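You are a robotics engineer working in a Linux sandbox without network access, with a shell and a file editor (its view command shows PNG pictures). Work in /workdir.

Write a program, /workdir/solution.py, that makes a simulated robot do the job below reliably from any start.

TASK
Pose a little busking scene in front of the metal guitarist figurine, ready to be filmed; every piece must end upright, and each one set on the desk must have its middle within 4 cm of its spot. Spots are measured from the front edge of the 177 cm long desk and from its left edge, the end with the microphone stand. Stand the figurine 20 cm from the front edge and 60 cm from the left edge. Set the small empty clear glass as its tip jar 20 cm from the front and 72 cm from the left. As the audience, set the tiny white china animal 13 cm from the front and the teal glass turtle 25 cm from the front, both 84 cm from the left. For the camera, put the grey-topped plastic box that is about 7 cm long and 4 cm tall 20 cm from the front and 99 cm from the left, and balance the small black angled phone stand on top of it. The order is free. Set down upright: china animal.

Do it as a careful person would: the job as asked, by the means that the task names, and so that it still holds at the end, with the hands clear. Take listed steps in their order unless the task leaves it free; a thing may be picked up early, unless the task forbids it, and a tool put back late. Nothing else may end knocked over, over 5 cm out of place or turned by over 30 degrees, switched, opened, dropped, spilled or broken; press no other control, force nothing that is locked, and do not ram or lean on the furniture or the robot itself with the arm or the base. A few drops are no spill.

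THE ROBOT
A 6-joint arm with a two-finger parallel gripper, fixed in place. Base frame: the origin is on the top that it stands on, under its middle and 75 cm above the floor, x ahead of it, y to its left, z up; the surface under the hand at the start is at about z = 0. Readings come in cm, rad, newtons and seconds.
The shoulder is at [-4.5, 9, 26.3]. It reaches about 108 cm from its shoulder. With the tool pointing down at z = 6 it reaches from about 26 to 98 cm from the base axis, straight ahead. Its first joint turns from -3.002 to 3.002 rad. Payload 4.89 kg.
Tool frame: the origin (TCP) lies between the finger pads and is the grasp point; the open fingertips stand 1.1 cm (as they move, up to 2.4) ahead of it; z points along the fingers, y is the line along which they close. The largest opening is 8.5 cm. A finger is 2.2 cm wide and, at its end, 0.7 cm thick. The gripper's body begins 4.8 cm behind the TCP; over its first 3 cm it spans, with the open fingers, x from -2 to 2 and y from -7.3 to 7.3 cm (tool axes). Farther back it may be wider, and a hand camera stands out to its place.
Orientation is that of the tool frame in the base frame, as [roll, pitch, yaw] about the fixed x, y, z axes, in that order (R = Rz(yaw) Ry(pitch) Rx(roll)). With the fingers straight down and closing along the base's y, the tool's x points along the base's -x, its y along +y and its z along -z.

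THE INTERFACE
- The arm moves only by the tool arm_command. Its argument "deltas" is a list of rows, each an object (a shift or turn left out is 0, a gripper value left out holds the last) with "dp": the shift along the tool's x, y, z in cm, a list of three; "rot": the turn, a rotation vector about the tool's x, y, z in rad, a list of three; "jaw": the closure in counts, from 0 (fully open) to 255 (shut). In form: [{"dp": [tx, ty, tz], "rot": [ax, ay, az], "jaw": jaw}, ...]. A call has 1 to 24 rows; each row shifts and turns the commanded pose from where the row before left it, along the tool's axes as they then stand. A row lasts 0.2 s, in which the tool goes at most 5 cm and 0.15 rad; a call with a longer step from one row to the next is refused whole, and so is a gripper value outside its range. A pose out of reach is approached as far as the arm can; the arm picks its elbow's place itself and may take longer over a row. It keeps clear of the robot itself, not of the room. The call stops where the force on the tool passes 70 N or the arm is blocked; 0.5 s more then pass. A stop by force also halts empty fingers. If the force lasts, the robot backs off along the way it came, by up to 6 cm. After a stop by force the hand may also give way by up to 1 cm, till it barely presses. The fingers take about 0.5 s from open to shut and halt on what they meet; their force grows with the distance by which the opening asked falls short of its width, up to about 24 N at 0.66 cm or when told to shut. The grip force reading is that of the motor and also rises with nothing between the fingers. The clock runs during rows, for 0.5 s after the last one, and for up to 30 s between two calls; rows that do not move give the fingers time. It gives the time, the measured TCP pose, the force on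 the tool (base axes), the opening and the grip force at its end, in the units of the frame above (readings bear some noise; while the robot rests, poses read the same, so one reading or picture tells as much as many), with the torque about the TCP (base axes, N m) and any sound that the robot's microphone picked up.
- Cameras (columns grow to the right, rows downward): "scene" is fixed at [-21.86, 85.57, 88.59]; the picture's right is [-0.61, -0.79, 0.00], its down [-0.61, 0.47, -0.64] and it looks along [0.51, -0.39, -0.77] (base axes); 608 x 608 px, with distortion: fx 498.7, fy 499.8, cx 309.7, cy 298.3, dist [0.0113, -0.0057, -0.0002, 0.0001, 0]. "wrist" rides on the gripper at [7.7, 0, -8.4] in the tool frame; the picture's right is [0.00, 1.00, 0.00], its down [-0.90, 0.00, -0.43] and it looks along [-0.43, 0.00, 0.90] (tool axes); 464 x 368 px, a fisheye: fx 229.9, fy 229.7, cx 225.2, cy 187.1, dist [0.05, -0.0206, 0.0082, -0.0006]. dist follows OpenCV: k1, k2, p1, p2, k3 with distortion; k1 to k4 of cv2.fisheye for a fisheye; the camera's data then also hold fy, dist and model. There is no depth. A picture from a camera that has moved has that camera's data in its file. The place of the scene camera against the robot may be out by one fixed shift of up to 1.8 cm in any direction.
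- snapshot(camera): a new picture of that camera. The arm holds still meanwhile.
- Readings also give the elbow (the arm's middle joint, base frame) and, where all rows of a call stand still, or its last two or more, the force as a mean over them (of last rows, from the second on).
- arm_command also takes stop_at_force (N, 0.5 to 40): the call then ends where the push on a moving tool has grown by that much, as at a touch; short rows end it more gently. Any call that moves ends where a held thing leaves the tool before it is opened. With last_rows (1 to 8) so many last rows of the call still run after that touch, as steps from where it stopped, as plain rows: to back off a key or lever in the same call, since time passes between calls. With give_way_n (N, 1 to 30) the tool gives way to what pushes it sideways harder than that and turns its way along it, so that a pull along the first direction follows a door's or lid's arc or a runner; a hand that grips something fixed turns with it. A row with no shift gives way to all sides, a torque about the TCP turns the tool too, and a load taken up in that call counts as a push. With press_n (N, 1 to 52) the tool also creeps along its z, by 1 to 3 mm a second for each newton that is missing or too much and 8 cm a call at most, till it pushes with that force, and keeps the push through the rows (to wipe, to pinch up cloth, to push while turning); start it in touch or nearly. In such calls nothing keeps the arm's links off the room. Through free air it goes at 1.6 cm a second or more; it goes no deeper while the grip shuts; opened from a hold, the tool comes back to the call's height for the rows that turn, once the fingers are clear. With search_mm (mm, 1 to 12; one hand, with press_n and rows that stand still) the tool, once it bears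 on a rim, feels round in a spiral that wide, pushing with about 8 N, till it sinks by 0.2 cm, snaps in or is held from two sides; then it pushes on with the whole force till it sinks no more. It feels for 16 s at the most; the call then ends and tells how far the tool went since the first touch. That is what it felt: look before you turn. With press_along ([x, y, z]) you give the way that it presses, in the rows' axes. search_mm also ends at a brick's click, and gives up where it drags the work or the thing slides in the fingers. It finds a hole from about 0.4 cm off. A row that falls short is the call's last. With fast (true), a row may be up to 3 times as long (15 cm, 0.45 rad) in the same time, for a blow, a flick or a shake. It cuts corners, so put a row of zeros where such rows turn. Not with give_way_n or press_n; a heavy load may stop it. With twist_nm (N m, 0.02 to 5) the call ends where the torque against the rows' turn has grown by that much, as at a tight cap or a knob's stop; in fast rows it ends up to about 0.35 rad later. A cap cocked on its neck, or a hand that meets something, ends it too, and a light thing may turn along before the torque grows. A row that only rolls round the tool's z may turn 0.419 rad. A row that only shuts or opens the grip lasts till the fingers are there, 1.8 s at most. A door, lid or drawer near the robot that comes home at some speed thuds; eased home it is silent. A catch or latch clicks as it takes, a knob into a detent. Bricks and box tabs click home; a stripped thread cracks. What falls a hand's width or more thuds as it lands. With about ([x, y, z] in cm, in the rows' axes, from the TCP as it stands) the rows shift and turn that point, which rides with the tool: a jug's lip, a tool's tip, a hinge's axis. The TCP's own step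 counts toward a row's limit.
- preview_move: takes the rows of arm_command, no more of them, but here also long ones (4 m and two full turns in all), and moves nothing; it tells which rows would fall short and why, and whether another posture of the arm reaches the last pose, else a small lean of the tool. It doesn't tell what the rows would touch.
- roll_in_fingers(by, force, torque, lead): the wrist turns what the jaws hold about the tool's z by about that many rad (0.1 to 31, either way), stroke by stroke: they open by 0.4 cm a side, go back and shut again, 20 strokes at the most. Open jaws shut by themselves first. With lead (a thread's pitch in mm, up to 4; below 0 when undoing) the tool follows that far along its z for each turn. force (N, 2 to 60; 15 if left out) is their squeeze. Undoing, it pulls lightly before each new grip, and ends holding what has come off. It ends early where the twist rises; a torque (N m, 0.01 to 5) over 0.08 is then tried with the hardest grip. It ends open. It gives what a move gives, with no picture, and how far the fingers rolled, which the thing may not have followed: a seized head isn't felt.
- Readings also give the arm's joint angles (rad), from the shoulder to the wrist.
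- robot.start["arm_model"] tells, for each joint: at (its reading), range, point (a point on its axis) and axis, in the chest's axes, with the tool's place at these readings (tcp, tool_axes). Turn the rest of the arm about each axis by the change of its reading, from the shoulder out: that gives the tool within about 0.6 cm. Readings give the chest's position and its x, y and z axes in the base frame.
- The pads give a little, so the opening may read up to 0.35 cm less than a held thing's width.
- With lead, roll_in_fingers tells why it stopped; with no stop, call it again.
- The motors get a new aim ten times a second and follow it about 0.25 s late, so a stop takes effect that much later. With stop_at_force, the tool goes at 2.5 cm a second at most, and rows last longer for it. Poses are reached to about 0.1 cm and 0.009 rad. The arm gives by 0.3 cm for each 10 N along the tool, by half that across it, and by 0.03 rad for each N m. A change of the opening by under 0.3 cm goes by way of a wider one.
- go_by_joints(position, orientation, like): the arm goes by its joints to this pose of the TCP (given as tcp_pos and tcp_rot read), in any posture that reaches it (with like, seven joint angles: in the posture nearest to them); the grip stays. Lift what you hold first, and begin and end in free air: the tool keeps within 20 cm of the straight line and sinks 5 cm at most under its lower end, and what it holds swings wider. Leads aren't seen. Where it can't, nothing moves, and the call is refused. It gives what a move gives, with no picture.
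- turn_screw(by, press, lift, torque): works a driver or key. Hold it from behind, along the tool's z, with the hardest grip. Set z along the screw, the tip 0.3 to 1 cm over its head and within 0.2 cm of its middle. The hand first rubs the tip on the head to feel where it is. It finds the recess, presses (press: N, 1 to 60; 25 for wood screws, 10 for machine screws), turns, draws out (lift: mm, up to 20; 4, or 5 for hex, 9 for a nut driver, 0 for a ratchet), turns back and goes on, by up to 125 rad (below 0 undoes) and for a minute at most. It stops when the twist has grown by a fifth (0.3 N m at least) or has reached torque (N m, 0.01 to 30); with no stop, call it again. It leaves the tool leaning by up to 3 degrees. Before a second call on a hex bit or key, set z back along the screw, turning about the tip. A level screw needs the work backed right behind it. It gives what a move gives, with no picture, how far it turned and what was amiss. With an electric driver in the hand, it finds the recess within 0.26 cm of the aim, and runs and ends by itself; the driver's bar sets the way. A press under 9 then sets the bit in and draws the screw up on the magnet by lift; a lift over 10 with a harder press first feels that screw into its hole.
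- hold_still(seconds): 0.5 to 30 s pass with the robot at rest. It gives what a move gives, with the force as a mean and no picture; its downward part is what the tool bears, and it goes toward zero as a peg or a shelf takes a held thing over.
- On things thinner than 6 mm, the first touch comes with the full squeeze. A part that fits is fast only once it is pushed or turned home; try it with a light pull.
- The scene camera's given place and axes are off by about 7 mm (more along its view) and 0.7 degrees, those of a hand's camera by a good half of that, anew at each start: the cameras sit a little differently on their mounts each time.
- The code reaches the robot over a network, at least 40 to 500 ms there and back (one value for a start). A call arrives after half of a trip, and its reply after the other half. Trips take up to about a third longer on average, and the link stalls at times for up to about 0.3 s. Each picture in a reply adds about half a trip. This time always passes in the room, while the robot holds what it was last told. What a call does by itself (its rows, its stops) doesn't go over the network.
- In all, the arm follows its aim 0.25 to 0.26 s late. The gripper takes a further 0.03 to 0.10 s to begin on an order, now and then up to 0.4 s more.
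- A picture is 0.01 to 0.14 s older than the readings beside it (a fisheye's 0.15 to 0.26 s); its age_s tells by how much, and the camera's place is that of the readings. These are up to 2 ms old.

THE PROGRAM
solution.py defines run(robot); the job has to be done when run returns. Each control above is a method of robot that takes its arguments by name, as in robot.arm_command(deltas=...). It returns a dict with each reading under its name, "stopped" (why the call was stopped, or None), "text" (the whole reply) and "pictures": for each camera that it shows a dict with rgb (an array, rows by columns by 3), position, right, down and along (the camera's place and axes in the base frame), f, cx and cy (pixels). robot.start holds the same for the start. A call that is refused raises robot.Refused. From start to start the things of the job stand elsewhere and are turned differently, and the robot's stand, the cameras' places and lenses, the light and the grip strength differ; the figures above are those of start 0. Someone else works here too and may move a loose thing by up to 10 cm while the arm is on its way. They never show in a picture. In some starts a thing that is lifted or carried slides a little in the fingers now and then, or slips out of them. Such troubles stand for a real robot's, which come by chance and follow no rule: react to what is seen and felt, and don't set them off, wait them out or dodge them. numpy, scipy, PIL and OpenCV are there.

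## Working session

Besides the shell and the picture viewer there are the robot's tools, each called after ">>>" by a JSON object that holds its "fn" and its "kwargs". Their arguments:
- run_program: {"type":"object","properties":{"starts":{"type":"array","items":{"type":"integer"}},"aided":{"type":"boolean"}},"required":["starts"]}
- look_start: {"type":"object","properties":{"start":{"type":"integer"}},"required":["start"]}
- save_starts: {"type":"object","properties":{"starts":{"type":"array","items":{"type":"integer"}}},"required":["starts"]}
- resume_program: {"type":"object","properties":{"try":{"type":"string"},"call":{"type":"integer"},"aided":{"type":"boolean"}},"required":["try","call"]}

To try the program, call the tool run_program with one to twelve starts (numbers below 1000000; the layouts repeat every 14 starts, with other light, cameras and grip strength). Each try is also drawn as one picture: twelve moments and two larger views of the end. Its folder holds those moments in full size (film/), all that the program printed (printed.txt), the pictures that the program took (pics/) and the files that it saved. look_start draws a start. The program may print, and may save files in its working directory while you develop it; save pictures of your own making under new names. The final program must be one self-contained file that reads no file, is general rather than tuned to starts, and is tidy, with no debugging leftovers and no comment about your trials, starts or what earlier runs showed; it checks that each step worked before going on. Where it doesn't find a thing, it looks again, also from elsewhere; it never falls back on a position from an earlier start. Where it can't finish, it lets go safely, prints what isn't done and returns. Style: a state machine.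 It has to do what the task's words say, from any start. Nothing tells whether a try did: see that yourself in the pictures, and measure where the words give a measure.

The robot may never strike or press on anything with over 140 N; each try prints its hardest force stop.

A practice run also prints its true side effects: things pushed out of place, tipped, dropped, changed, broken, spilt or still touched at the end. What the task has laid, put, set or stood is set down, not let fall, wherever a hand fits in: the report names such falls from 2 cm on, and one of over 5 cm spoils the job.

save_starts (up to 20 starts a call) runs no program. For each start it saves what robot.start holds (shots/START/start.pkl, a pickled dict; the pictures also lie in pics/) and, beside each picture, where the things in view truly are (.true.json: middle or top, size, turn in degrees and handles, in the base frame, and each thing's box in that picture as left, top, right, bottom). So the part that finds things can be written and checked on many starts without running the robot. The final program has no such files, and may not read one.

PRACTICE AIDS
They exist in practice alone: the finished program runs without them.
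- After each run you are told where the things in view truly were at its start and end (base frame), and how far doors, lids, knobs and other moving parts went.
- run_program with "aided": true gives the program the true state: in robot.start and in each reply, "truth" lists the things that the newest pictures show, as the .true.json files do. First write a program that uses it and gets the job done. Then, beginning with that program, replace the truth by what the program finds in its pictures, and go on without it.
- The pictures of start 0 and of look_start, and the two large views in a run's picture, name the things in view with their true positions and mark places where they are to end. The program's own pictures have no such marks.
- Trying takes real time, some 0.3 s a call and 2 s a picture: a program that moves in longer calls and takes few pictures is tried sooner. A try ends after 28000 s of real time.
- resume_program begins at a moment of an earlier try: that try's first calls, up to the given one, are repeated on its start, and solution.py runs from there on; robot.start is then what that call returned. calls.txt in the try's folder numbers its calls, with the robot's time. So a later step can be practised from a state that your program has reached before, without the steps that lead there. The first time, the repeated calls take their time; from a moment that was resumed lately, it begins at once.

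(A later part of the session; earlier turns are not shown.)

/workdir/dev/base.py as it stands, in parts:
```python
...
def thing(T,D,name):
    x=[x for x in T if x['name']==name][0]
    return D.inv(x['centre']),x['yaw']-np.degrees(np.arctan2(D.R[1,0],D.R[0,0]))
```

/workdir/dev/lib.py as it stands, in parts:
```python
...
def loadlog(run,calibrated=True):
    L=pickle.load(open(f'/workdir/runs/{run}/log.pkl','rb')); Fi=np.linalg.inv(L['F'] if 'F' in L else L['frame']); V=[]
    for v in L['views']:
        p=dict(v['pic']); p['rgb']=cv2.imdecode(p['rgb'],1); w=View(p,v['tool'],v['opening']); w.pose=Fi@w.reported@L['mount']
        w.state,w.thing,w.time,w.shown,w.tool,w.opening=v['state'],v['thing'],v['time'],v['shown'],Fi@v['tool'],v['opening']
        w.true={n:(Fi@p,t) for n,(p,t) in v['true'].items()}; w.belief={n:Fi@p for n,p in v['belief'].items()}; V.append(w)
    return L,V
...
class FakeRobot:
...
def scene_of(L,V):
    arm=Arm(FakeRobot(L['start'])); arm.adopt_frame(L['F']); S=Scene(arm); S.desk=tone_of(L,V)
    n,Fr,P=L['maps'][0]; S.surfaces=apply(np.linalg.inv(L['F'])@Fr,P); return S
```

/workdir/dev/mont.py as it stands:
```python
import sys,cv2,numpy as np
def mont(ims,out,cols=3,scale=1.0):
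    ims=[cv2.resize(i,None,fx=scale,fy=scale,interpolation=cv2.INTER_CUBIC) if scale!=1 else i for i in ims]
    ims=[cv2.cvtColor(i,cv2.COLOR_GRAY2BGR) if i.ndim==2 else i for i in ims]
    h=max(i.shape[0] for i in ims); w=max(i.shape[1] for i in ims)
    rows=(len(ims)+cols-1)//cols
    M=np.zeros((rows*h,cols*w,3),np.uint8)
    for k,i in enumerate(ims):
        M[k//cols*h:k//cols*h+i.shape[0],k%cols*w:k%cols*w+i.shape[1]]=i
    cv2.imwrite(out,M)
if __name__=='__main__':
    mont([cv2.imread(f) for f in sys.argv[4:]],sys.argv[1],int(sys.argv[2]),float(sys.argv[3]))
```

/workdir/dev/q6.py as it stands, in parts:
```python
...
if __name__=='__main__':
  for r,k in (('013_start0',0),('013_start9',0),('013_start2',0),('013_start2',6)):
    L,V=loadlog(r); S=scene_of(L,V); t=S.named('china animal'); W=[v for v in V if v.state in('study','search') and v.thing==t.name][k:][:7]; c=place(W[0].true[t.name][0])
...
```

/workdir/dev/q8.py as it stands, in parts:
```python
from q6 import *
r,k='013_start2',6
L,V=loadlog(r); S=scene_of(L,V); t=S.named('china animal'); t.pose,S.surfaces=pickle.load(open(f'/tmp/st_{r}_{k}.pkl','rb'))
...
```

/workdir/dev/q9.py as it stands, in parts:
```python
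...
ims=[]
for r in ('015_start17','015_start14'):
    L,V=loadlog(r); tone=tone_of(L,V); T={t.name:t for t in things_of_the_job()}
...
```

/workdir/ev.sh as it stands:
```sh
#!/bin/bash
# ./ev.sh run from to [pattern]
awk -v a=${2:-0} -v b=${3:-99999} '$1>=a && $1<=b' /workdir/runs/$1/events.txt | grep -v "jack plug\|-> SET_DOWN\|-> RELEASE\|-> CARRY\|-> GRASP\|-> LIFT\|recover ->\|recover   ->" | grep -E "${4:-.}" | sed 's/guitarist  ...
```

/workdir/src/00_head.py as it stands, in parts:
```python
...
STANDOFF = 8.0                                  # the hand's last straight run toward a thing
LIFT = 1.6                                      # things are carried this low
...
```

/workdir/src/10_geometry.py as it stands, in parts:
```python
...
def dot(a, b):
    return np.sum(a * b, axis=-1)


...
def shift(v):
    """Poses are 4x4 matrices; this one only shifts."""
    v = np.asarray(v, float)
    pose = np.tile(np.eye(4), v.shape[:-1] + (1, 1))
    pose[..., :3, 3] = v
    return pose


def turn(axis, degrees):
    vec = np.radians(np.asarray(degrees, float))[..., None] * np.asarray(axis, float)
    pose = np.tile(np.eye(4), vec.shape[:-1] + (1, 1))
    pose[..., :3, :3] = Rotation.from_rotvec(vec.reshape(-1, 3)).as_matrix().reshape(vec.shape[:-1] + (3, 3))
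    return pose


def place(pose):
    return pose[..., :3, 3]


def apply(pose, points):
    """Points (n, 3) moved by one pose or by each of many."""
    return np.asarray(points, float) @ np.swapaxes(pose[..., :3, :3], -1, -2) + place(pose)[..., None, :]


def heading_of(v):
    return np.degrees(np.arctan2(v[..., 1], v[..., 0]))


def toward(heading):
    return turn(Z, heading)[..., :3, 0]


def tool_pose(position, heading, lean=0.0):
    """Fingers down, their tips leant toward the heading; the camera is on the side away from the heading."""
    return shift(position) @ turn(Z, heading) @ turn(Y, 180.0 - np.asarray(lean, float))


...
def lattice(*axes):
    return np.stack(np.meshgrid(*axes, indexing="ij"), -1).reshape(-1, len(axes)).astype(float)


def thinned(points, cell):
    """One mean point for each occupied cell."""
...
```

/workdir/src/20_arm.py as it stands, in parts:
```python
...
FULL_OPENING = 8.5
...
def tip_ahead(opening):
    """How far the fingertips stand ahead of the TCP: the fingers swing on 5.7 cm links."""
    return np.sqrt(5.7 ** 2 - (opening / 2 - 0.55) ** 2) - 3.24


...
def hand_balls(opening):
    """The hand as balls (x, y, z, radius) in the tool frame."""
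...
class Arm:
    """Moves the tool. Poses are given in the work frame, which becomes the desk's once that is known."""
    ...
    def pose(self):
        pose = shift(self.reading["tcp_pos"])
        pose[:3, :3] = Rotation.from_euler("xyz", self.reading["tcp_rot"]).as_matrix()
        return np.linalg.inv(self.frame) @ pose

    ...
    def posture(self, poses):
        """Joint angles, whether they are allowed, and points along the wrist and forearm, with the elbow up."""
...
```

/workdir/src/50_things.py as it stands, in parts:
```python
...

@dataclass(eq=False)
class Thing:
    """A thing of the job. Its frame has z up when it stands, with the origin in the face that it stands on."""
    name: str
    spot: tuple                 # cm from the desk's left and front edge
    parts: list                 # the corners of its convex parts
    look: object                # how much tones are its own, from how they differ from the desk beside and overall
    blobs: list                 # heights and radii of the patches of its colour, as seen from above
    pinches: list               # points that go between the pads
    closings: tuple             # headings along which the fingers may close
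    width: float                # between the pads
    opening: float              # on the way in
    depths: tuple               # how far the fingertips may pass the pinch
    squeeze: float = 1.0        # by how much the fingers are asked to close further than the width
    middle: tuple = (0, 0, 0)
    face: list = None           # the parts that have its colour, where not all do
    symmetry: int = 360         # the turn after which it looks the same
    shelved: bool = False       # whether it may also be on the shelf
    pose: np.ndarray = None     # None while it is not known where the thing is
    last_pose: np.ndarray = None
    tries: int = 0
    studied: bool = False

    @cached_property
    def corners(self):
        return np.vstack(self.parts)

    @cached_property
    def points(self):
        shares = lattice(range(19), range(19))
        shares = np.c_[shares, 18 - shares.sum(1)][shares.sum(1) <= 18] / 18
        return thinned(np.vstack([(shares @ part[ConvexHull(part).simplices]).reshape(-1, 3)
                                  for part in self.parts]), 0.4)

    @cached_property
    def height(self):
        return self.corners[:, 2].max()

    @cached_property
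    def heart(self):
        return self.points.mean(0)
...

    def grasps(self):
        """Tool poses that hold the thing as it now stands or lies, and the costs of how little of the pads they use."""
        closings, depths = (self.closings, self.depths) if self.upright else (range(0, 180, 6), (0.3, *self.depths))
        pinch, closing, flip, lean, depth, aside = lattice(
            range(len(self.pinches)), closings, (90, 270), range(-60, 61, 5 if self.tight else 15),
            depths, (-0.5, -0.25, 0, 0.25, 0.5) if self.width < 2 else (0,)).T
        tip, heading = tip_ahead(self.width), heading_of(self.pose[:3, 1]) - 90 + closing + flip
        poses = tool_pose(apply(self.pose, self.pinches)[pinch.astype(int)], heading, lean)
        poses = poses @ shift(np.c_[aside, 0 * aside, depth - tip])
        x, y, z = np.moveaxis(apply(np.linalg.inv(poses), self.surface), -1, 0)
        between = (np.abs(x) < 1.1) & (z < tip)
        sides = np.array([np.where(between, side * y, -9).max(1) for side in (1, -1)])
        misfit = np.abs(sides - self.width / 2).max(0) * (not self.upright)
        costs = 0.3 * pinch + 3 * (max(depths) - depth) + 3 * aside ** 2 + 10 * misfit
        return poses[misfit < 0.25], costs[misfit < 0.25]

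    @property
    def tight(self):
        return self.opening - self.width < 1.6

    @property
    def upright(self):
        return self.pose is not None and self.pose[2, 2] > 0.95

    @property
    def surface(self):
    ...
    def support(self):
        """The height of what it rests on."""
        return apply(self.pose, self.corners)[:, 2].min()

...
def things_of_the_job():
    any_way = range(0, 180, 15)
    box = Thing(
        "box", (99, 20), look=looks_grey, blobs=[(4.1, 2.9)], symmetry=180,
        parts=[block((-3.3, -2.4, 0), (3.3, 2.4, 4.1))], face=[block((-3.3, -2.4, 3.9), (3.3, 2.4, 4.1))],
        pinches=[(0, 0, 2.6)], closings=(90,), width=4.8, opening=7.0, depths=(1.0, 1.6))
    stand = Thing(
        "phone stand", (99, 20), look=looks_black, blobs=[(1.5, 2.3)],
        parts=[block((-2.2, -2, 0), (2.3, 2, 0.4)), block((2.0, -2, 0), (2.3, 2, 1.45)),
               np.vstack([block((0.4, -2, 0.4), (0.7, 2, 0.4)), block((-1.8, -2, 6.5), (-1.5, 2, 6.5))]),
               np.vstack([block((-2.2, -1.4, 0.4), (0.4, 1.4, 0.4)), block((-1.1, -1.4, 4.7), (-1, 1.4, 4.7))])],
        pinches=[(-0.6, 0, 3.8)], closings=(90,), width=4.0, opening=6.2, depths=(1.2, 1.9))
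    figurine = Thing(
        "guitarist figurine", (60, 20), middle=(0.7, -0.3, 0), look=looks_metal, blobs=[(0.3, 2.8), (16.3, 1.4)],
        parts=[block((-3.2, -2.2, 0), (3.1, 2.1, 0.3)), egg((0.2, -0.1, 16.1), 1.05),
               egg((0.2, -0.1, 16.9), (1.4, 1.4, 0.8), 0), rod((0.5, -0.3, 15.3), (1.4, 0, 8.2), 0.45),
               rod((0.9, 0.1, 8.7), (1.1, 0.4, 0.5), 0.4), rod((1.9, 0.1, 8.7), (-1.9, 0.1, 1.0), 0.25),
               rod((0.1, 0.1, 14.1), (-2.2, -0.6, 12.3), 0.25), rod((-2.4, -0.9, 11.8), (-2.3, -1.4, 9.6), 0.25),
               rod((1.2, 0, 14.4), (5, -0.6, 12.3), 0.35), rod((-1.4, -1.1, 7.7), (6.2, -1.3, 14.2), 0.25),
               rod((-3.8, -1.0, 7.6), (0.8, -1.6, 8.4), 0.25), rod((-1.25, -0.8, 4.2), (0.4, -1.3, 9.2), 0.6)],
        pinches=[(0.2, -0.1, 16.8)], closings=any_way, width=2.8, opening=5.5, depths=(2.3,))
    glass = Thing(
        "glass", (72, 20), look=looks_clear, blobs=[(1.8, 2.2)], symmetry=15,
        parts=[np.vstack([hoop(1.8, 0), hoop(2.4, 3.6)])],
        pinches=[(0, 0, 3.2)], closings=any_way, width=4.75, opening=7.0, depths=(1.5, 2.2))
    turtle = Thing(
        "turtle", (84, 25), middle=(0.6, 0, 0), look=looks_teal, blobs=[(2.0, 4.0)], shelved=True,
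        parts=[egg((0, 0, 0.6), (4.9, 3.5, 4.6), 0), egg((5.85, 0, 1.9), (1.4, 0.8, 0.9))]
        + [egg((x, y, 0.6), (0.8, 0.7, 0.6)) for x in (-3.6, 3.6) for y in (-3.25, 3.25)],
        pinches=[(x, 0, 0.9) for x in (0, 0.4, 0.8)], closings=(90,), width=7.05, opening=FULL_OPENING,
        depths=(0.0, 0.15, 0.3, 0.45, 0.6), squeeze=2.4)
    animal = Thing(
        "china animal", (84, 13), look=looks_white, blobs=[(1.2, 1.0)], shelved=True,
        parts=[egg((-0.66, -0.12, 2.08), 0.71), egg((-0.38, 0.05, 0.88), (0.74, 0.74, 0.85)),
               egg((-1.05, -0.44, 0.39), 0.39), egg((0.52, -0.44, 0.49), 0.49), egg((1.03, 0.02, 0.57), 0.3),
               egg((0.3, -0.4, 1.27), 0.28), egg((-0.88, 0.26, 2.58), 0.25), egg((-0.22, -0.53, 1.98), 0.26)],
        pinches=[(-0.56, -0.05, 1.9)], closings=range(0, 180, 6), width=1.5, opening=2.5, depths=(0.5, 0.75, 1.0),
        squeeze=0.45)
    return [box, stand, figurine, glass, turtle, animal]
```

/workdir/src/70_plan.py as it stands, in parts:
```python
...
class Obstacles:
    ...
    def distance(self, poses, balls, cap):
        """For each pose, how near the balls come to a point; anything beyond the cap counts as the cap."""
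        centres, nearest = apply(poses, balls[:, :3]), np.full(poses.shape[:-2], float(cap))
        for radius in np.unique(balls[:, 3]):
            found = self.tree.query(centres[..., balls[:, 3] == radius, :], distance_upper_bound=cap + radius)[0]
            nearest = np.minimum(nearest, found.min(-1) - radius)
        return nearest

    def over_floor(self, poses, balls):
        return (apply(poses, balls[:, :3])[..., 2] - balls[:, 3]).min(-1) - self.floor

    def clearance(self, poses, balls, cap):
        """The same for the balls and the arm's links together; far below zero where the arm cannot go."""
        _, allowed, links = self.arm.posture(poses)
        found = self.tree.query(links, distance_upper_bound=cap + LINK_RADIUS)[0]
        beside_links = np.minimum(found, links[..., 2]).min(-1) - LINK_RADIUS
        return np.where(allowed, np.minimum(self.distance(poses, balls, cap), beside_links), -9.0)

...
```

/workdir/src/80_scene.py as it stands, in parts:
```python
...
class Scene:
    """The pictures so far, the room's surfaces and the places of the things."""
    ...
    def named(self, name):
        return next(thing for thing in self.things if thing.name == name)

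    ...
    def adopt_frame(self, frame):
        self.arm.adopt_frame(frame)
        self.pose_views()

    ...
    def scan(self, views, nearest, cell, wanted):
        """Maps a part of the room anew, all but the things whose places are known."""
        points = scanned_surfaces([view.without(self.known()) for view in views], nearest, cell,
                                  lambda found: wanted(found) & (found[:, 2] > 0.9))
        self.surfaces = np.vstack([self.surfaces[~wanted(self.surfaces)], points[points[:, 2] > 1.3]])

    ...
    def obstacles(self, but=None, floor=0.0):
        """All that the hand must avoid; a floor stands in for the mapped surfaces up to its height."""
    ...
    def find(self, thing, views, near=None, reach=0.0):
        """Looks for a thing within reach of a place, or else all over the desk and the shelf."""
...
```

```bash
cd /workdir && ls runs/015_start14 runs/015_start14/film; ./ev.sh 015_start14 0 9999 | head -150
```

```text
runs/015_start14:
calls.txt
events.txt
film
film.png
log.pkl
pics
printed.txt
solution.py

runs/015_start14/film:
00_0s.png
01_43s.png
02_80s.png
03_169s.png
04_237s.png
05_341s.png
06_495s.png
07_704s.png
08_930s.png
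09_1177s.png
10_1385s.png
11_1559s.png
 22.6 2 find_front -> FIND_LEFT None
 55.6 5 find_left frame [60.73 19.81 99.73 19.81] [4.82 0.17 -0.04]
 55.6 5 find_left -> SURVEY None
 111.2 12 survey find box 20 0.81 (100.3,34.1,0.0) | 0.37 (40.6,36.3,0.0) | 0.34 (37.9,45.5,0.0)
 111.2 16 survey find stand 20 0.67 (90.8,36.8,0.0) | 0.36 (35.5,56.5,0.0) | 0.31 (43.8,33.5,0.0)
 111.2 20 survey find figurine 20 0.63 (78.3,27.7,0.0) | 0.27 (34.6,56.2,0.0) | 0.21 (43.2,33.8,0.0)
 111.2 21 survey find glass 20 0.75 (91.7,27.5,0.0) | 0.23 (115.2,30.1,0.0) | 0.22 (116.2,33.5,0.0)
 111.2 50 survey find turtle 20 0.75 (81.4,75.3,24.2) | 0.22 (53.1,66.9,0.0) | 0.16 (54.0,65.3,0.0)
 111.2 63 survey find animal 20 0.84 (59.4,73.1,25.4) | 0.60 (58.2,73.2,25.4) | 0.48 (44.2,65.0,0.0)
 111.2 63 survey -> CHOOSE None
 111.2 63 reach jaw 90.91 5.52 0.1 [0.3, 0.3, -0.1]
 151.1 66 reach check True guita 0.65/0.04
 151.1 66 reach plan pick [78.45 27.51 16.9] z [-0. 0. -1.] x [0.63 -0.78 -0.] inobj [0.2 -0.1 16.9] put [59.54 20.28 16.9] z [-0. 0. -1.]
 151.1 66 reach -> APPROACH figurine err [0.19 -0.11 0.] yaw -0.45 tilt 0
 154.9 67 approach check True 0.73/0.15, guita 0.67/0.04, glass 0.83/0.08
 159.4 67 grasp jaw 201.64 2.75 35.1 [-0.4, 0.3, -0.2]
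 168.7 67 carry check True *guita 0.46/0.15
 168.7 67 set_down stopped row 11: touch [59.45 20.18 16.9] [-0.3, 0.1, -2.1] 2.75
 172.4 67 release jaw 90.91 5.53 0.0 [-0.5, 0.2, -0.8]
 178.2 67 release check True guita 0.65/0.34
 178.2 67 release -> CHOOSE figurine err [0.27 -0.16 0.] yaw -0.5 tilt 0
 178.2 67 reach jaw 45.45 7.02 0.1 [0.3, 0.5, 0.1]
 190.2 69 reach check True box 0.91/0.05, 0.72/0.23, glass 0.80/0.04
 190.2 69 reach plan pick [91.7 27.53 3.16] z [0. -0. -1.] x [-0.71 0.71 -0.] inobj [0. 0. 3.16] put [72. 20. 3.16] z [0. -0. -1.]
 190.2 69 reach -> APPROACH glass err [0.03 0.04 0.] yaw -20.0 tilt 0
 194.3 69 approach check True box 0.90/0.19, 0.79/0.20, glass 0.82/0.08
 198.3 69 grasp jaw 143.45 4.73 34.9 [-1.0, 0.2, 0.3]
 207.5 69 carry check True *glass 0.73/0.24
 207.5 69 set_down stopped row 10: touch [72.04 20.02 3.16] [0.0, 1.0, 0.5] 4.73
 211.1 69 release jaw 45.45 6.94 0.1 [0.6, 0.6, -0.5]
 216.2 69 release check True 0.67/0.38, glass 0.86/0.08
 216.2 69 release -> CHOOSE glass err [0.11 -0.05 0.] yaw -19.0 tilt 0
 216.2 69 reach jaw 45.45 6.94 0.0 [-0.3, -0.8, -0.3]
 226.0 70 reach check True box 0.82/0.15, 0.73/0.19
 226.0 70 reach plan pick [100.14 34.17 3.15] z [-0. 0. -1.] x [1. -0. -0.] inobj [0. 0. 3.15] put [99. 20. 3.15] z [-0. -0. -1.]
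 226.0 70 reach -> APPROACH box err [-0.13 -0.02 0.] yaw 0.0 tilt 0
 229.9 70 approach check True box 0.74/0.14
 234.2 70 grasp jaw 141.95 4.76 34.4 [0.3, 0.0, 0.3]
 242.6 70 carry check True 0.72/0.23
 242.6 70 set_down stopped row 10: touch [98.99 20.15 3.26] [-0.1, 0.6, 0.4] 4.76
 246.1 70 release jaw 45.45 7.02 0.1 [0.1, 0.1, -0.4]
 251.3 70 release check True box 0.85/0.24, 0.71/0.08
 251.3 70 release -> CHOOSE box err [0.02 -0.04 0.] yaw 0.0 tilt 0
 251.3 70 reach jaw 69.7 6.25 0.0 [1.1, 0.1, -0.2]
 258.1 71 reach check True 0.79/0.15
 258.1 71 reach plan pick [90.64 36.29 4.17] z [-0. -0. -1.] x [0.45 0.89 -0.] inobj [-0.6 0. 4.17] put [98.62 19.94 8.27] z [-0. -0. -1.]
 258.1 71 reach -> APPROACH stand err [0.14 -0.07 0.] yaw 1.21 tilt 0
 261.4 71 approach check True 0.78/0.17
 266.8 71 grasp jaw 165.92 4.04 34.8 [-0.7, -0.7, 0.7]
 278.7 72 carry check True *0.87/0.35
 278.7 72 set_down stopped row 10: touch [98.67 19.9 8.21] [0.8, 0.3, 1.4] 4.04
 282.3 72 release jaw 69.7 6.2 0.1 [0.0, 0.5, 0.0]
 287.5 72 release check True 0.75/0.00
 287.5 72 release -> CHOOSE stand err [-0.08 0.06 -0.] yaw 1.0 tilt 0
 287.5 72 study jaw 0.0 8.51 0.0 [0.2, -0.7, -0.2]
 323.7 86 study find turtle 7 0.77 (81.4,75.3,24.2)
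 323.7 96 study -> CHOOSE turtle err [0.02 -0.06 -0.03] yaw -0.39 tilt 0
 323.7 96 reach jaw 0.0 8.51 0.1 [0.5, 0.4, 0.8]
 386.9 128 reach check True turtl 0.73/0.11, 0.61/0.20
 386.9 128 reach plan pick [82.36 75.59 26.32] z [-0.63 -0.13 -0.77] x [-0.75 -0.15 0.64] inobj [1.04 -0. 2.14] put [84.34 25.28 2.14] z [-0.49 -0.41 -0.77]
 386.9 128 reach -> APPROACH turtle err [-0.06 0.02 -0.03] yaw -0.39 tilt 0
 389.9 128 approach check True turtl 0.70/0.08
 395.8 128 grasp jaw 116.48 7.02 35.3 [0.3, -0.3, 0.9]
 401.6 128 lift stopped row 4: touch [83.36 75.81 27.59] [-1.6, 0.6, 0.2] 6.43
 403.1 128 lift jaw 0.0 8.54 0.1 [-0.3, 0.3, 0.0]
 408.1 128 lift TROUBLE the turtle did not come up with the hand
 437.6 133 search find turtle 7 0.76 (81.8,75.5,24.1) | 0.07 (75.7,63.7,25.3) | 0.07 (73.2,65.2,25.5)
 437.6 133 search -> CHOOSE turtle err [-0.06 -0.01 -0.05] yaw -0.65 tilt 0
 476.4 139 study find turtle 7 0.76 (81.9,75.6,24.1)
 476.4 143 study -> CHOOSE turtle err [-0.03 0.01 -0.12] yaw -0.16 tilt 0
 476.4 143 reach jaw 0.0 8.54 0.0 [0.9, 0.9, 0.5]
 495.2 144 reach check True turtl 0.74/0.04
 495.2 144 reach plan pick [83.44 75.9 26.18] z [-0.56 -0.12 -0.82] x [-0.8 -0.17 0.57] inobj [1.64 0. 2.11] put [84.8 25.67 2.11] z [-0.44 -0.37 -0.82]
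 495.2 144 reach -> APPROACH turtle err [-0.07 0.01 -0.12] yaw -0.16 tilt 0
 498.4 144 approach check True turtl 0.72/0.05
 503.9 144 grasp jaw 116.48 6.83 34.5 [0.5, 0.1, 3.2]
 528.7 145 carry check True glass 0.77/0.12, *turtl 0.81/0.00
 528.7 145 set_down stopped row 14: touch [85.05 25.54 2.22] [1.0, 0.0, -1.7] 6.83
 533.0 145 release jaw 0.0 8.5 0.1 [0.7, 0.0, 0.1]
 538.0 145 release check True 0.83/0.40, glass 0.79/0.08, turtl 0.84/0.21
 538.0 145 release -> CHOOSE turtle err [-0.04 -0.02 -0.] yaw 0.0 tilt 0
 579.3 163 study find animal 7 0.85 (59.4,73.2,25.3) | 0.47 (66.8,70.4,24.3) | 0.39 (61.7,77.5,25.1)
 579.3 172 study -> CHOOSE animal err [0.14 0. 0.05] yaw -0.99 tilt 3
 579.3 172 reach jaw 180.89 2.45 0.2 [0.7, -0.1, -1.4]
 619.7 181 reach check True 0.79/0.05
 619.7 181 reach plan pick [60.12 72.32 28.57] z [-0.49 0.3 -0.82] x [0.7 -0.42 -0.57] inobj [0.77 -0.82 3.22] put [85.07 12.68 3.22] z [-0.57 -0. -0.82]
 619.7 181 reach -> APPROACH animal err [0.1 -0.04 0.05] yaw -0.99 tilt 3
 619.7 181 approach TRUE-MOVED animal [60. 73. 25.3] [63. 73.1 25.2] tilt 7
 624.2 181 approach check False 0.00/1.61
 627.5 181 approach -> CHOOSE animal
 627.5 181 search jaw 0.0 8.56 0.0 [-0.2, 0.2, -0.2]
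 678.5 189 search find animal 7 0.86 (62.4,73.2,25.4) | 0.42 (61.0,77.7,25.2) | 0.39 (61.0,79.6,25.0)
 678.5 189 search -> CHOOSE animal err [0.14 -0.06 0.11] yaw -0.79 tilt 3
 712.5 205 study find animal 7 0.85 (62.4,73.2,25.4) | 0.43 (65.1,77.4,25.2) | 0.42 (61.1,77.6,25.3)
 712.5 214 study -> CHOOSE animal err [0.18 -0.07 0.11] yaw -1.7 tilt 3
 712.5 214 reach jaw 180.89 2.52 0.0 [-0.6, 0.1, -0.1]
 758.5 225 reach check True 0.84/0.08
 758.5 225 reach plan pick [61.97 72.71 28.68] z [-0.11 0.32 -0.94] x [0.3 -0.89 -0.34] inobj [-0.36 -0.51 3.27] put [83.94 12.38 3.27] z [-0.28 0.2 -0.94]
 758.5 225 reach -> APPROACH animal err [0.1 -0.11 0.11] yaw -1.7 tilt 3
 762.6 225 approach check True 0.80/0.05
 762.6 225 grasp TRUE-MOVED animal [63. 73.1 25.3] [62.8 73.7 24.7] tilt 42
 766.5 225 grasp TRUE-MOVED animal [62.8 73.7 24.7] [62.3 74. 24.8] tilt 63
 766.5 225 grasp stopped row 4: the held thing left the tool; the commanded pose is [61.9 72.82 29.07] [-0.3, -0.4, 1.0] 0.99
 766.5 225 grasp jaw 223.87 0.99 0.0 [-0.3, -0.4, 1.0]
 768.9 225 grasp jaw 180.89 2.48 0.0 [-0.3, -0.6, -0.4]
 773.5 225 grasp TROUBLE the fingers did not close on the animal as they should
 773.5 225 search jaw 0.0 8.52 0.0 [-0.1, -0.1, 0.2]
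 815.2 233 search find animal 7 0.78 (61.5,72.9,25.9) LYING | 0.46 (65.4,76.4,26.6) LYING | 0.43 (68.6,70.8,23.6)
 815.2 233 search -> CHOOSE animal err [-0.07 -1.28 1.05] yaw 1.21 tilt 63
 859.9 246 study find animal 7 0.78 (61.6,72.9,25.9) LYING | 0.38 (60.5,77.1,27.7) LYING | 0.37 (66.7,70.2,24.4)
 859.9 249 study -> CHOOSE animal err [-0. -1.29 1.08] yaw 2.61 tilt 63
 859.9 249 reach jaw 180.89 2.45 0.1 [-0.2, 0.2, 0.3]
 874.0 250 reach -> STUDY animal err [-0. -1.29 1.08] yaw 2.61 tilt 63
 874.0 250 study jaw 0.0 8.47 0.1 [-0.2, -0.1, 0.6]
 913.5 264 study find animal 7 0.78 (61.5,72.8,26.0) LYING | 0.44 (65.0,77.3,25.2) | 0.37 (66.6,70.2,24.2)
 913.5 268 study -> CHOOSE animal err [-0.03 -1.39 1.18] yaw 2.22 tilt 63
 913.5 268 reach jaw 180.89 2.45 0.0 [0.4, -0.6, -0.5]
 930.1 268 reach -> STUDY animal err [-0.03 -1.39 1.18] yaw 2.22 tilt 63
 930.1 268 study jaw 0.0 8.52 0.0 [-0.2, 0.1, 0.2]
 969.9 283 study find animal 7 0.79 (61.5,72.8,26.0) LYING | 0.44 (65.0,77.3,25.2) | 0.36 (66.7,70.2,24.3)
 969.9 287 study -> CHOOSE animal err [-0.03 -1.35 1.18] yaw 3.55 tilt 63
 969.9 287 reach jaw 180.89 2.5 0.1 [0.4, 0.2, 0.3]
 985.6 288 reach -> STUDY animal err [-0.03 -1.35 1.18] yaw 3.55 tilt 63
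 985.6 288 study jaw 0.0 8.53 0.2 [0.7, 0.6, 0.6]
1025.9 308 study find animal 7 0.80 (61.5,72.9,25.9) LYING | 0.46 (65.4,76.4,26.4) LYING | 0.41 (68.4,70.7,23.6)
1025.9 312 study -> CHOOSE animal err [-0.03 -1.32 1.11] yaw 0.24 tilt 63
1025.9 312 reach jaw 180.89 2.52 0.0 [0.4, 0.1, -0.5]
1046.4 314 reach -> STUDY animal err [-0.03 -1.32 1.11] yaw 0.24 tilt 63
1046.4 314 study jaw 0.0 8.51 0.0 [0.4, -0.4, 0.9]
1087.3 335 study find animal 7 0.78 (61.5,72.8,25.9) LYING | 0.46 (65.5,76.4,26.7) LYING | 0.37 (66.7,70.3,24.1)
1087.3 341 study -> CHOOSE animal err [-0.03 -1.35 1.11] yaw 0.7 tilt 63
1087.3 341 reach jaw 180.89 2.48 0.2 [-1.0, 0.8, -0.8]
1110.7 342 reach -> STUDY animal err [-0.03 -1.35 1.11] yaw 0.7 tilt 63
1110.7 342 study jaw 0.0 8.54 0.0 [-0.5, 0.1, 0.8]
1151.0 364 study find animal 7 0.80 (61.6,72.8,26.0) LYING | 0.43 (65.0,77.3,25.3) | 0.36 (66.8,70.2,24.4)
1151.0 367 study -> CHOOSE animal err [-0.01 -1.39 1.19] yaw 3.7 tilt 63
1195.5 370 review find box 4 0.00 (99.2,20.2,0.0) | 0.00 (99.2,20.2,0.0) | 0.00 (99.1,20.2,0.0)
1195.5 371 review find stand 4 0.46 (100.3,20.5,6.4) LYING
1195.5 372 review find figurine 4 0.66 (59.2,20.2,0.0)
1195.5 372 review find glass 4 0.79 (72.0,20.0,0.0)
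1195.5 372 review find turtle 4 0.78 (83.8,24.4,0.0)
1195.5 372 review -> CHOOSE animal
1220.8 375 search find box 4 0.20 (100.5,20.7,0.0) | 0.07 (115.4,31.1,0.0) | 0.04 (104.4,36.7,0.0)
1220.8 375 search -> SURVEY box
1293.2 386 survey find box 15 0.38 (40.7,36.5,0.0) | 0.22 (123.6,13.6,0.0) | 0.18 (24.5,-1.1,0.0)
1293.2 406 survey -> CHOOSE box
1334.3 409 search find box 4 0.30 (118.1,30.4,3.6) LYING | 0.00 (99.1,20.2,7.9) LYING | 0.00 (99.2,20.1,0.0)
1334.3 409 search -> SURVEY box
1405.1 420 survey find box 15 0.37 (40.7,36.5,0.0) | 0.22 (123.4,13.1,0.0) | 0.17 (24.8,-1.2,0.0)
1405.1 443 survey -> CHOOSE box
```

View /workdir/start0/pics/000_scene.png

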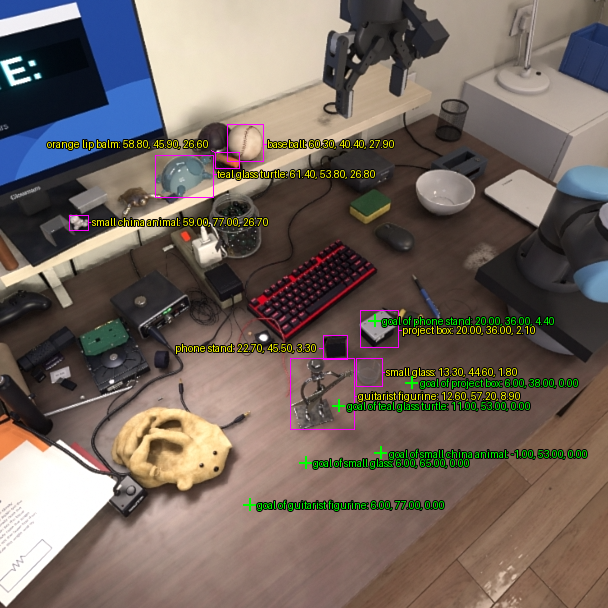

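```bash
cd /workdir && cp -r src /tmp/src_ctx3 && mkdir -p bak && cp -r src bak/src_ctx3 && python3 - <<'EOF'
import re
p='src/50_things.py'; s=open(p).read()
s=s.replace('''    width: float                # between the pads
    opening: float              # on the way in
    depths: tuple               # how far the fingertips may pass the pinch
    squeeze: float = 1.0        # by how much the fingers are asked to close further than the width
''','''    depths: tuple               # how far the fingertips may pass the pinch
    play: float = 2.2           # by how much the fingers are wider than the thing on their way in
    squeeze: float = 1.0        # by how much they are asked to close further than its width
''')
s=s.replace('''    shelved: bool = False       # whether it may also be on the shelf
''','''    shelved: bool = False       # whether it may also be on the shelf
    topples: bool = True        # whether it can rest on its side
''')
s=s.replace('''    studied: bool = False
''','''    studied: bool = False
    failed: tuple = ()          # the grasps that did not work
''')
s=s.replace('''                                  for part in self.parts]), 0.4)''','''                                  for part in self.parts]), min(0.4, self.height / 12))''')
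a=s.index('    def grasps(self):'); b=s.index('    @property\n    def upright')
s=s[:a]+'''    def grasps(self):
        """Tool poses that hold the thing as it now stands or lies, the widths that they hold, and their costs."""
        pinches, closings, depths, tight = self.pinches, self.closings, self.depths, self.play < 1.6
        if not self.upright:
            pinches, closings, depths = [*pinches, self.heart], range(0, 180, 6), (0.3, 0.45, *depths)
        closing, lean = lattice(closings, range(-60, 61, 5 if tight else 15)).T
        turns, found = tool_pose(0 * Z, heading_of(self.pose[:3, 1]) + closing, lean), []
        for (rank, pinch), depth, aside in product(enumerate(apply(self.pose, pinches)), depths,
                                                   (-0.5, -0.25, 0, 0.25, 0.5) if self.height < 3 else (0,)):
            tips = shift(pinch) @ turns @ shift((aside, 0, depth))
            middle, width, doubt, skew = pad_contacts(apply(np.linalg.inv(tips), self.surface))
            good = (doubt < 0.2) & (skew < 0.45) & (width > 0.6) & (width < FULL_OPENING - 1)
            poses = tips[good] @ shift(np.outer(middle[good], Y) - np.outer(tip_ahead(width[good]), Z))
            costs = 0.3 * rank + 3 * (max(depths) - depth) + 3 * aside ** 2 + 8 * doubt[good] + 15 * skew[good] ** 2
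            found += [(poses @ turn(Z, flip), width[good].round(1), costs) for flip in (0, 180)]
        poses, widths, costs = map(np.concatenate, zip(*found))
        for failed in self.failed:
            costs += 2 * (dot(poses[:, :3, :3], (self.pose @ failed)[:3, :3]).sum(-1) > 2.95)
        return poses, widths, costs

    def opening_for(self, width):
        return min(round(width + self.play, 1), FULL_OPENING)

'''+s[b:]
s=s.replace('''@dataclass(eq=False)
class Thing:''','''def pad_contacts(points):
    """Where closing pads meet points that are given from between the fingertips, for each of many hands.

    Gives the middle, the width, how much it changes if the pads are a little off, and how askew the contacts are."""
    x, y, z = np.moveaxis(points, -1, 0)
    within, sides = np.minimum(1.1 - np.abs(x), -z), np.array([y, -y])
    most, reach, least = (np.where(within > margin, sides, -9).max(-1) for margin in (-0.2, 0, 0.25))
    weights = np.exp(np.where(within > 0, sides - reach[..., None], -9) / 0.05)
    contacts = np.array([dot(weights, x), dot(weights, z)]) / weights.sum(-1)
    skew = np.hypot(*(contacts[:, 0] - contacts[:, 1])) / np.maximum(reach.sum(0), 0.1)
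    return (reach[0] - reach[1]) / 2, reach.sum(0), (most - least).max(0), skew


@dataclass(eq=False)
class Thing:''')
s=s.replace('look=looks_grey, blobs=[(4.1, 2.9)], symmetry=180,','look=looks_grey, blobs=[(4.1, 2.9)], symmetry=180, topples=False,')
s=s.replace('closings=(90,), width=4.8, opening=7.0, depths','closings=(90,), depths')
s=s.replace('closings=(90,), width=4.0, opening=6.2, depths','closings=(90,), depths')
s=s.replace('closings=any_way, width=2.8, opening=5.5, depths=(2.3,))','closings=any_way, depths=(2.3,), play=2.7)')
s=s.replace('closings=any_way, width=4.75, opening=7.0, depths','closings=any_way, depths')
s=s.replace('blobs=[(2.0, 4.0)], shelved=True,','blobs=[(2.0, 4.0)], shelved=True, topples=False,')
s=s.replace('''closings=(90,), width=7.05, opening=FULL_OPENING,
        depths=(0.0, 0.15, 0.3, 0.45, 0.6), squeeze=2.4)''','''closings=(90,), depths=(0.0, 0.15, 0.3, 0.45, 0.6),
        play=1.5, squeeze=2.4)''')
s=s.replace('''closings=range(0, 180, 6), width=1.5, opening=2.5, depths=(0.5, 0.75, 1.0),
        squeeze=0.45)''','''closings=range(0, 180, 6), depths=(0.5, 0.75, 1.0), play=1.0, squeeze=0.45)''')
open(p,'w').write(s)

p='src/70_plan.py'; s=open(p).read()
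a=s.index('@dataclass\nclass Plan')
s=s[:a]+'''@dataclass
class Plan:
    """How a thing is taken and where it is put."""
    grasp: np.ndarray           # the tool in the thing's frame
    pick: np.ndarray
    put: np.ndarray
    load: np.ndarray            # the hand and the thing as balls in the tool frame
    width: float
    opening: float

    @staticmethod
    def raised(pose):
        """Drawn back along the fingers till the thing is off its support."""
        return pose @ shift(LIFT / min(pose[2, 2], -0.5) * Z)


def cramped(obstacles, poses, thing, width):
    """The cost of moving the fingers in, closing them and raising the hand at each pose; inf where there is no room."""
    wide, narrow = hand_balls(thing.opening_for(width)), hand_balls(width)
    cost = np.where(obstacles.over_floor(poses, narrow) > (0.1 if thing.upright else 0.03), 0.0, np.inf)
    for back, balls in ((0, wide), (0, narrow), (1.2, wide), (2.5, wide), (4.5, wide), (STANDOFF, wide)):
        padded = balls + np.outer(np.where(balls[:, 2] < -3, 0.4, 0), [0, 0, 0, 1])
        left = np.isfinite(cost)
        room = obstacles.clearance(poses[left] @ shift(-back * Z), padded, 1.6)
        tightness = 10 * np.minimum(room - 0.8, 0) ** 2 + (1.6 - room)
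        cost[left] = np.where(room > -0.35, np.maximum(cost[left], tightness), np.inf)
    return cost + 2 * (1 + poses[:, 2, 2]) + 30 * poses[:, 2, 1] ** 2


def plans_for(thing, goals, goal_costs, at_pick, at_put):
    """Ways to take the thing and put it at one of the goals, the roomiest first."""
    body = thinned(thing.points, 0.8)
    body = np.c_[body, np.full(len(body), 0.2)]
    room = at_put.distance(shift(LIFT * Z) @ goals, body, 1.5)
    goals, goal_costs = goals[room > 0.3], (goal_costs + 5 * (1.5 - room) ** 2)[room > 0.3]
    goals, goal_costs = goals[np.argsort(goal_costs)[:100]], np.sort(goal_costs)[:100]
    if len(goals) == 0:
        return
    picks, widths, costs = thing.grasps()
    grasps = np.linalg.inv(thing.pose) @ picks
    for width in np.unique(widths):
        same = np.flatnonzero(widths == width)
        puts = goals[0] @ grasps[same]
        costs[same] += cramped(at_pick, picks[same], thing, width) + 30 * puts[:, 2, 1] ** 2
        costs[same[at_put.over_floor(puts, hand_balls(width)) < 0.03]] = np.inf
    order, options = np.argsort(costs)[:np.isfinite(costs).sum()], []
    for index in order[:16].tolist() + order[16:400:12].tolist():
        puts = goals @ grasps[index]
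        if options and costs[index] > min(options)[0] + 2:
            break
        rolled = np.abs(at_put.arm.posture(puts)[0] - at_put.arm.posture(picks[index])[0])[:, 5]
        totals = costs[index] + goal_costs + cramped(at_put, puts, thing, widths[index]) + 0.3 * rolled
        options += [(totals[best], index, best) for best in np.argsort(totals)[:3] if np.isfinite(totals[best])]
    for _, index, best in sorted(options)[:8]:
        grasp, width = grasps[index], widths[index]
        load = np.vstack([hand_balls(width), np.c_[apply(np.linalg.inv(grasp), body[:, :3]), body[:, 3]]])
        yield Plan(grasp, picks[index], goals[best] @ grasp, load, width, thing.opening_for(width))


'''
open(p,'w').write(s)
EOF
cat > dev/r1.py <<'EOF'
from lib import *
for t in things_of_the_job():
    t.pose=np.eye(4); t0=time.time(); G,w,c=t.grasps(); print(t.name,len(t.points),len(G),np.unique(w),'%.1fs'%(time.time()-t0),'rests',[int(np.degrees(np.arccos(r[2,2]))) for r in t.rests])
    for i in np.argsort(c)[:6:2]: print('   y',heading_of(G[i,:3,1]).round(),'lean',np.degrees(np.arccos(-G[i,2,2])).round(),place(G[i]),w[i],c[i].round(2))
    if t.height<3:
        y=heading_of(G[:,:3,1]).round()%180; ln=np.degrees(np.arccos(-G[:,2,2])).round()*np.sign(dot(G[:,:3,2],toward(y+90)))
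        print('     ',*['%5d'%l for l in range(-60,61,15)])
        for a in range(0,180,12):
            print('%5d'%a,*['%5.1f'%(c[(y==a)&(ln==l)].min() if ((y==a)&(ln==l)).any() else 99) for l in range(-60,61,15)])
EOF
cd dev && python3 r1.py
```

```text
box 1342 36 [4.8] 0.0s rests [179, 89, 89, 89, 89]
   y -90.0 lean 30.0 [0.28 0.   3.08] 4.8 0.0
   y 90.0 lean 30.0 [-0.28  0.    3.08] 4.8 0.0
   y 90.0 lean 15.0 [ 0.14 -0.    3.13] 4.8 0.0
phone stand 719 36 [4.] 0.0s rests [95, 125, 89, 89]
   y 90.0 lean 60.0 [-0.92  0.    3.99] 4.0 0.0
   y -90.0 lean 30.0 [-0.41 -0.    4.12] 4.0 0.0
   y 90.0 lean 45.0 [-0.86  0.    4.06] 4.0 0.0
guitarist figurine 1134 192 [2.6 2.7] 0.2s rests [89, 95, 100]
   y 180.0 lean 60.0 [ 0.2  -0.19 16.85] 2.6 0.0
   y -0.0 lean 45.0 [ 0.2  -0.18 16.88] 2.6 0.0
   y 180.0 lean 45.0 [ 0.2  -0.02 16.88] 2.6 0.0
glass 1003 432 [4.7 4.8] 0.0s rests [179, 80]
   y 60.0 lean 60.0 [-0.03  0.02  3.18] 4.8 0.0
   y 60.0 lean 45.0 [ 0.02 -0.01  3.17] 4.8 0.0
   y -120.0 lean 60.0 [ 0.03 -0.02  3.18] 4.8 0.0
turtle 1553 740 [6.7 6.8 6.9] 0.3s rests [140, 140]
   y 90.0 lean 60.0 [-0.93  0.01  1.43] 6.9 0.0
   y -90.0 lean 55.0 [-0.88  0.01  1.51] 6.9 0.0
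   y 90.0 lean 50.0 [-0.82  0.01  1.59] 6.9 0.0
china animal 467 4166 [1.3 1.4 1.5 1.6 1.7 1.8 1.9 2.  2.3 2.4 2.5 2.6 2.7 2.8] 1.1s rests [89, 105, 119]
   y 12.0 lean 55.0 [ 0.18 -1.36  2.29] 2.8 0.77
   y -168.0 lean 50.0 [ 0.17 -1.32  2.42] 2.8 0.77
   y -162.0 lean 55.0 [ 0.28 -1.28  2.29] 2.8 0.84
        -60   -45   -30   -15     0    15    30    45    60
    0   3.7  99.0  99.0   4.8   3.7  99.0  99.0  99.0   1.8
   12   1.4  99.0  99.0  99.0  99.0  99.0  99.0   1.4   0.9
   24  99.0  99.0  99.0  99.0  99.0  99.0  99.0   1.7   1.6
   36   2.6   1.6  99.0  99.0  99.0  99.0  99.0   3.2   3.8
   48   1.7   1.6  99.0  99.0  99.0  99.0  99.0   1.6   1.8
   60   1.7   2.0   2.3  99.0  99.0  99.0  99.0   2.4   1.5
   72   2.0   1.6   2.0   4.0   3.9  99.0  99.0  99.0   1.6
   84   3.0   2.3   3.6   2.9   2.8   5.0  99.0  99.0  99.0
   96   5.5   3.9   2.8   2.2   2.2   2.8   2.3   3.8   2.6
  108   2.6   2.1   1.9   1.8   2.3   2.8   2.7   2.1   1.7
  120   2.1   2.2   2.4   2.7  99.0   3.4   2.2   2.3   2.7
  132  99.0  99.0  99.0  99.0  99.0  99.0  99.0  99.0  99.0
  144  99.0  99.0   4.7   4.7  99.0  99.0  99.0  99.0  99.0
  156  99.0  99.0  99.0   4.2   3.3   5.1  99.0  99.0   4.2
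  168   3.9  99.0  99.0   4.2   3.3  99.0  99.0  99.0  99.0/workdir/dev/r1.py:6: RuntimeWarning: invalid value encountered in arccos
  y=heading_of(G[:,:3,1]).round()%180; ln=np.degrees(np.arccos(-G[:,2,2])).round()*np.sign(dot(G[:,:3,2],toward(y+90)))
```

```bash
cd /workdir && sed -i 's/play=1.5, squeeze=2.4/squeeze=2.3/' src/50_things.py && cat > dev/r2.py <<'EOF'
# cache studied scenes: pose + surfaces
from lib import *
for r,name,k in (('013_start0','china animal',0),('013_start9','china animal',0),('013_start2','china animal',0),('013_start2','china animal',6),('015_start14','china animal',0),('015_start14','china animal',14),('015_start14','china animal',28),('015_start17','china animal',0),('015_start14','turtle',0),('015_start17','turtle',0),('013_start2','turtle',0)):
    L,V=loadlog(r); S=scene_of(L,V); t=S.named(name); W=[v for v in V if v.state in('study','search') and v.thing==t.name][k:][:7]; c=place(W[0].true[t.name][0]); del V
    for o in S.things:
        if o is not t: o.pose=W[0].true[o.name][0]
    S.find(t,W,c,5); S.scan(W,13,.3,lambda p:np.linalg.norm(p-c,axis=1)<20)
    print(r,name,k,c,place(t.pose),heading_of(t.pose[:3,0]),t.pose[2,:3],t.support,flush=True)
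    pickle.dump(dict(start=L['start'],F=L['F'],desk=S.desk,surfaces=S.surfaces,poses={o.name:o.pose for o in S.things},name=name),open(f'/workdir/cache/{r}_{name[-6:]}_{k}.pkl','wb'))
EOF
cat >> dev/lib.py <<'EOF'
def cached(f):
    D=pickle.load(open(f,'rb')); arm=Arm(FakeRobot(D['start'])); arm.adopt_frame(D['F']); S=Scene(arm); S.desk=D['desk']; S.surfaces=D['surfaces']
    for o in S.things: o.pose=D['poses'][o.name]
    return S,S.named(D['name'])
EOF
mkdir -p cache; cd dev && time python3 r2.py
```

```text
013_start0 china animal 0 [60.  73.  25.3] [60.05 73.01 25.35] -0.6736619770818496 [0. 0. 1.] 25.349999999999998
013_start9 china animal 0 [60.06 72.98 25.3 ] [60.04 72.87 25.46] -1.2057618390164986 [0. 0. 1.] 25.462500000000006
013_start2 china animal 0 [50.02 72.13 25.3 ] [50.05 72.01 25.6 ] 92.4823047356066 [0. 0. 1.] 25.6
013_start2 china animal 6 [54.54 76.65 24.6 ] [56.05 76.83 26.96] 102.10791747798939 [ 0.16 -0.9  -0.4 ] 25.316818694598634
015_start14 china animal 0 [60.  73.  25.3] [60.15 72.95 25.41] -1.2057618390164986 [0. 0. 1.] 25.4125
015_start14 china animal 14 [63.  73.1 25.3] [63.17 72.99 25.45] -4.964609471213192 [0. 0. 1.] 25.450000000000003
015_start14 china animal 28 [62.3 74.  24.8] [62.28 72.68 25.93] -10.84913642457855 [ 0.2  -0.9   0.39] 25.42057817727406
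015_start17 china animal 0 [60.  73.  25.3] [60.13 72.92 25.45] 0.0 [0. 0. 1.] 25.45
015_start14 turtle 0 [82.12 75.17 24.2 ] [82.13 75.16 24.1 ] 12.104134255360636 [0. 0. 1.] 24.1
015_start17 turtle 0 [82.12 75.27 24.2 ] [82.06 75.17 24.14] 11.610642646320677 [0. 0. 1.] 24.1375
013_start2 turtle 0 [82.18 75.15 24.2 ] [82.07 75.19 24.18] 11.84379861695904 [0. 0. 1.] 24.175
real	2m11.498s
user	2m21.683s
sys	0m11.638s
```

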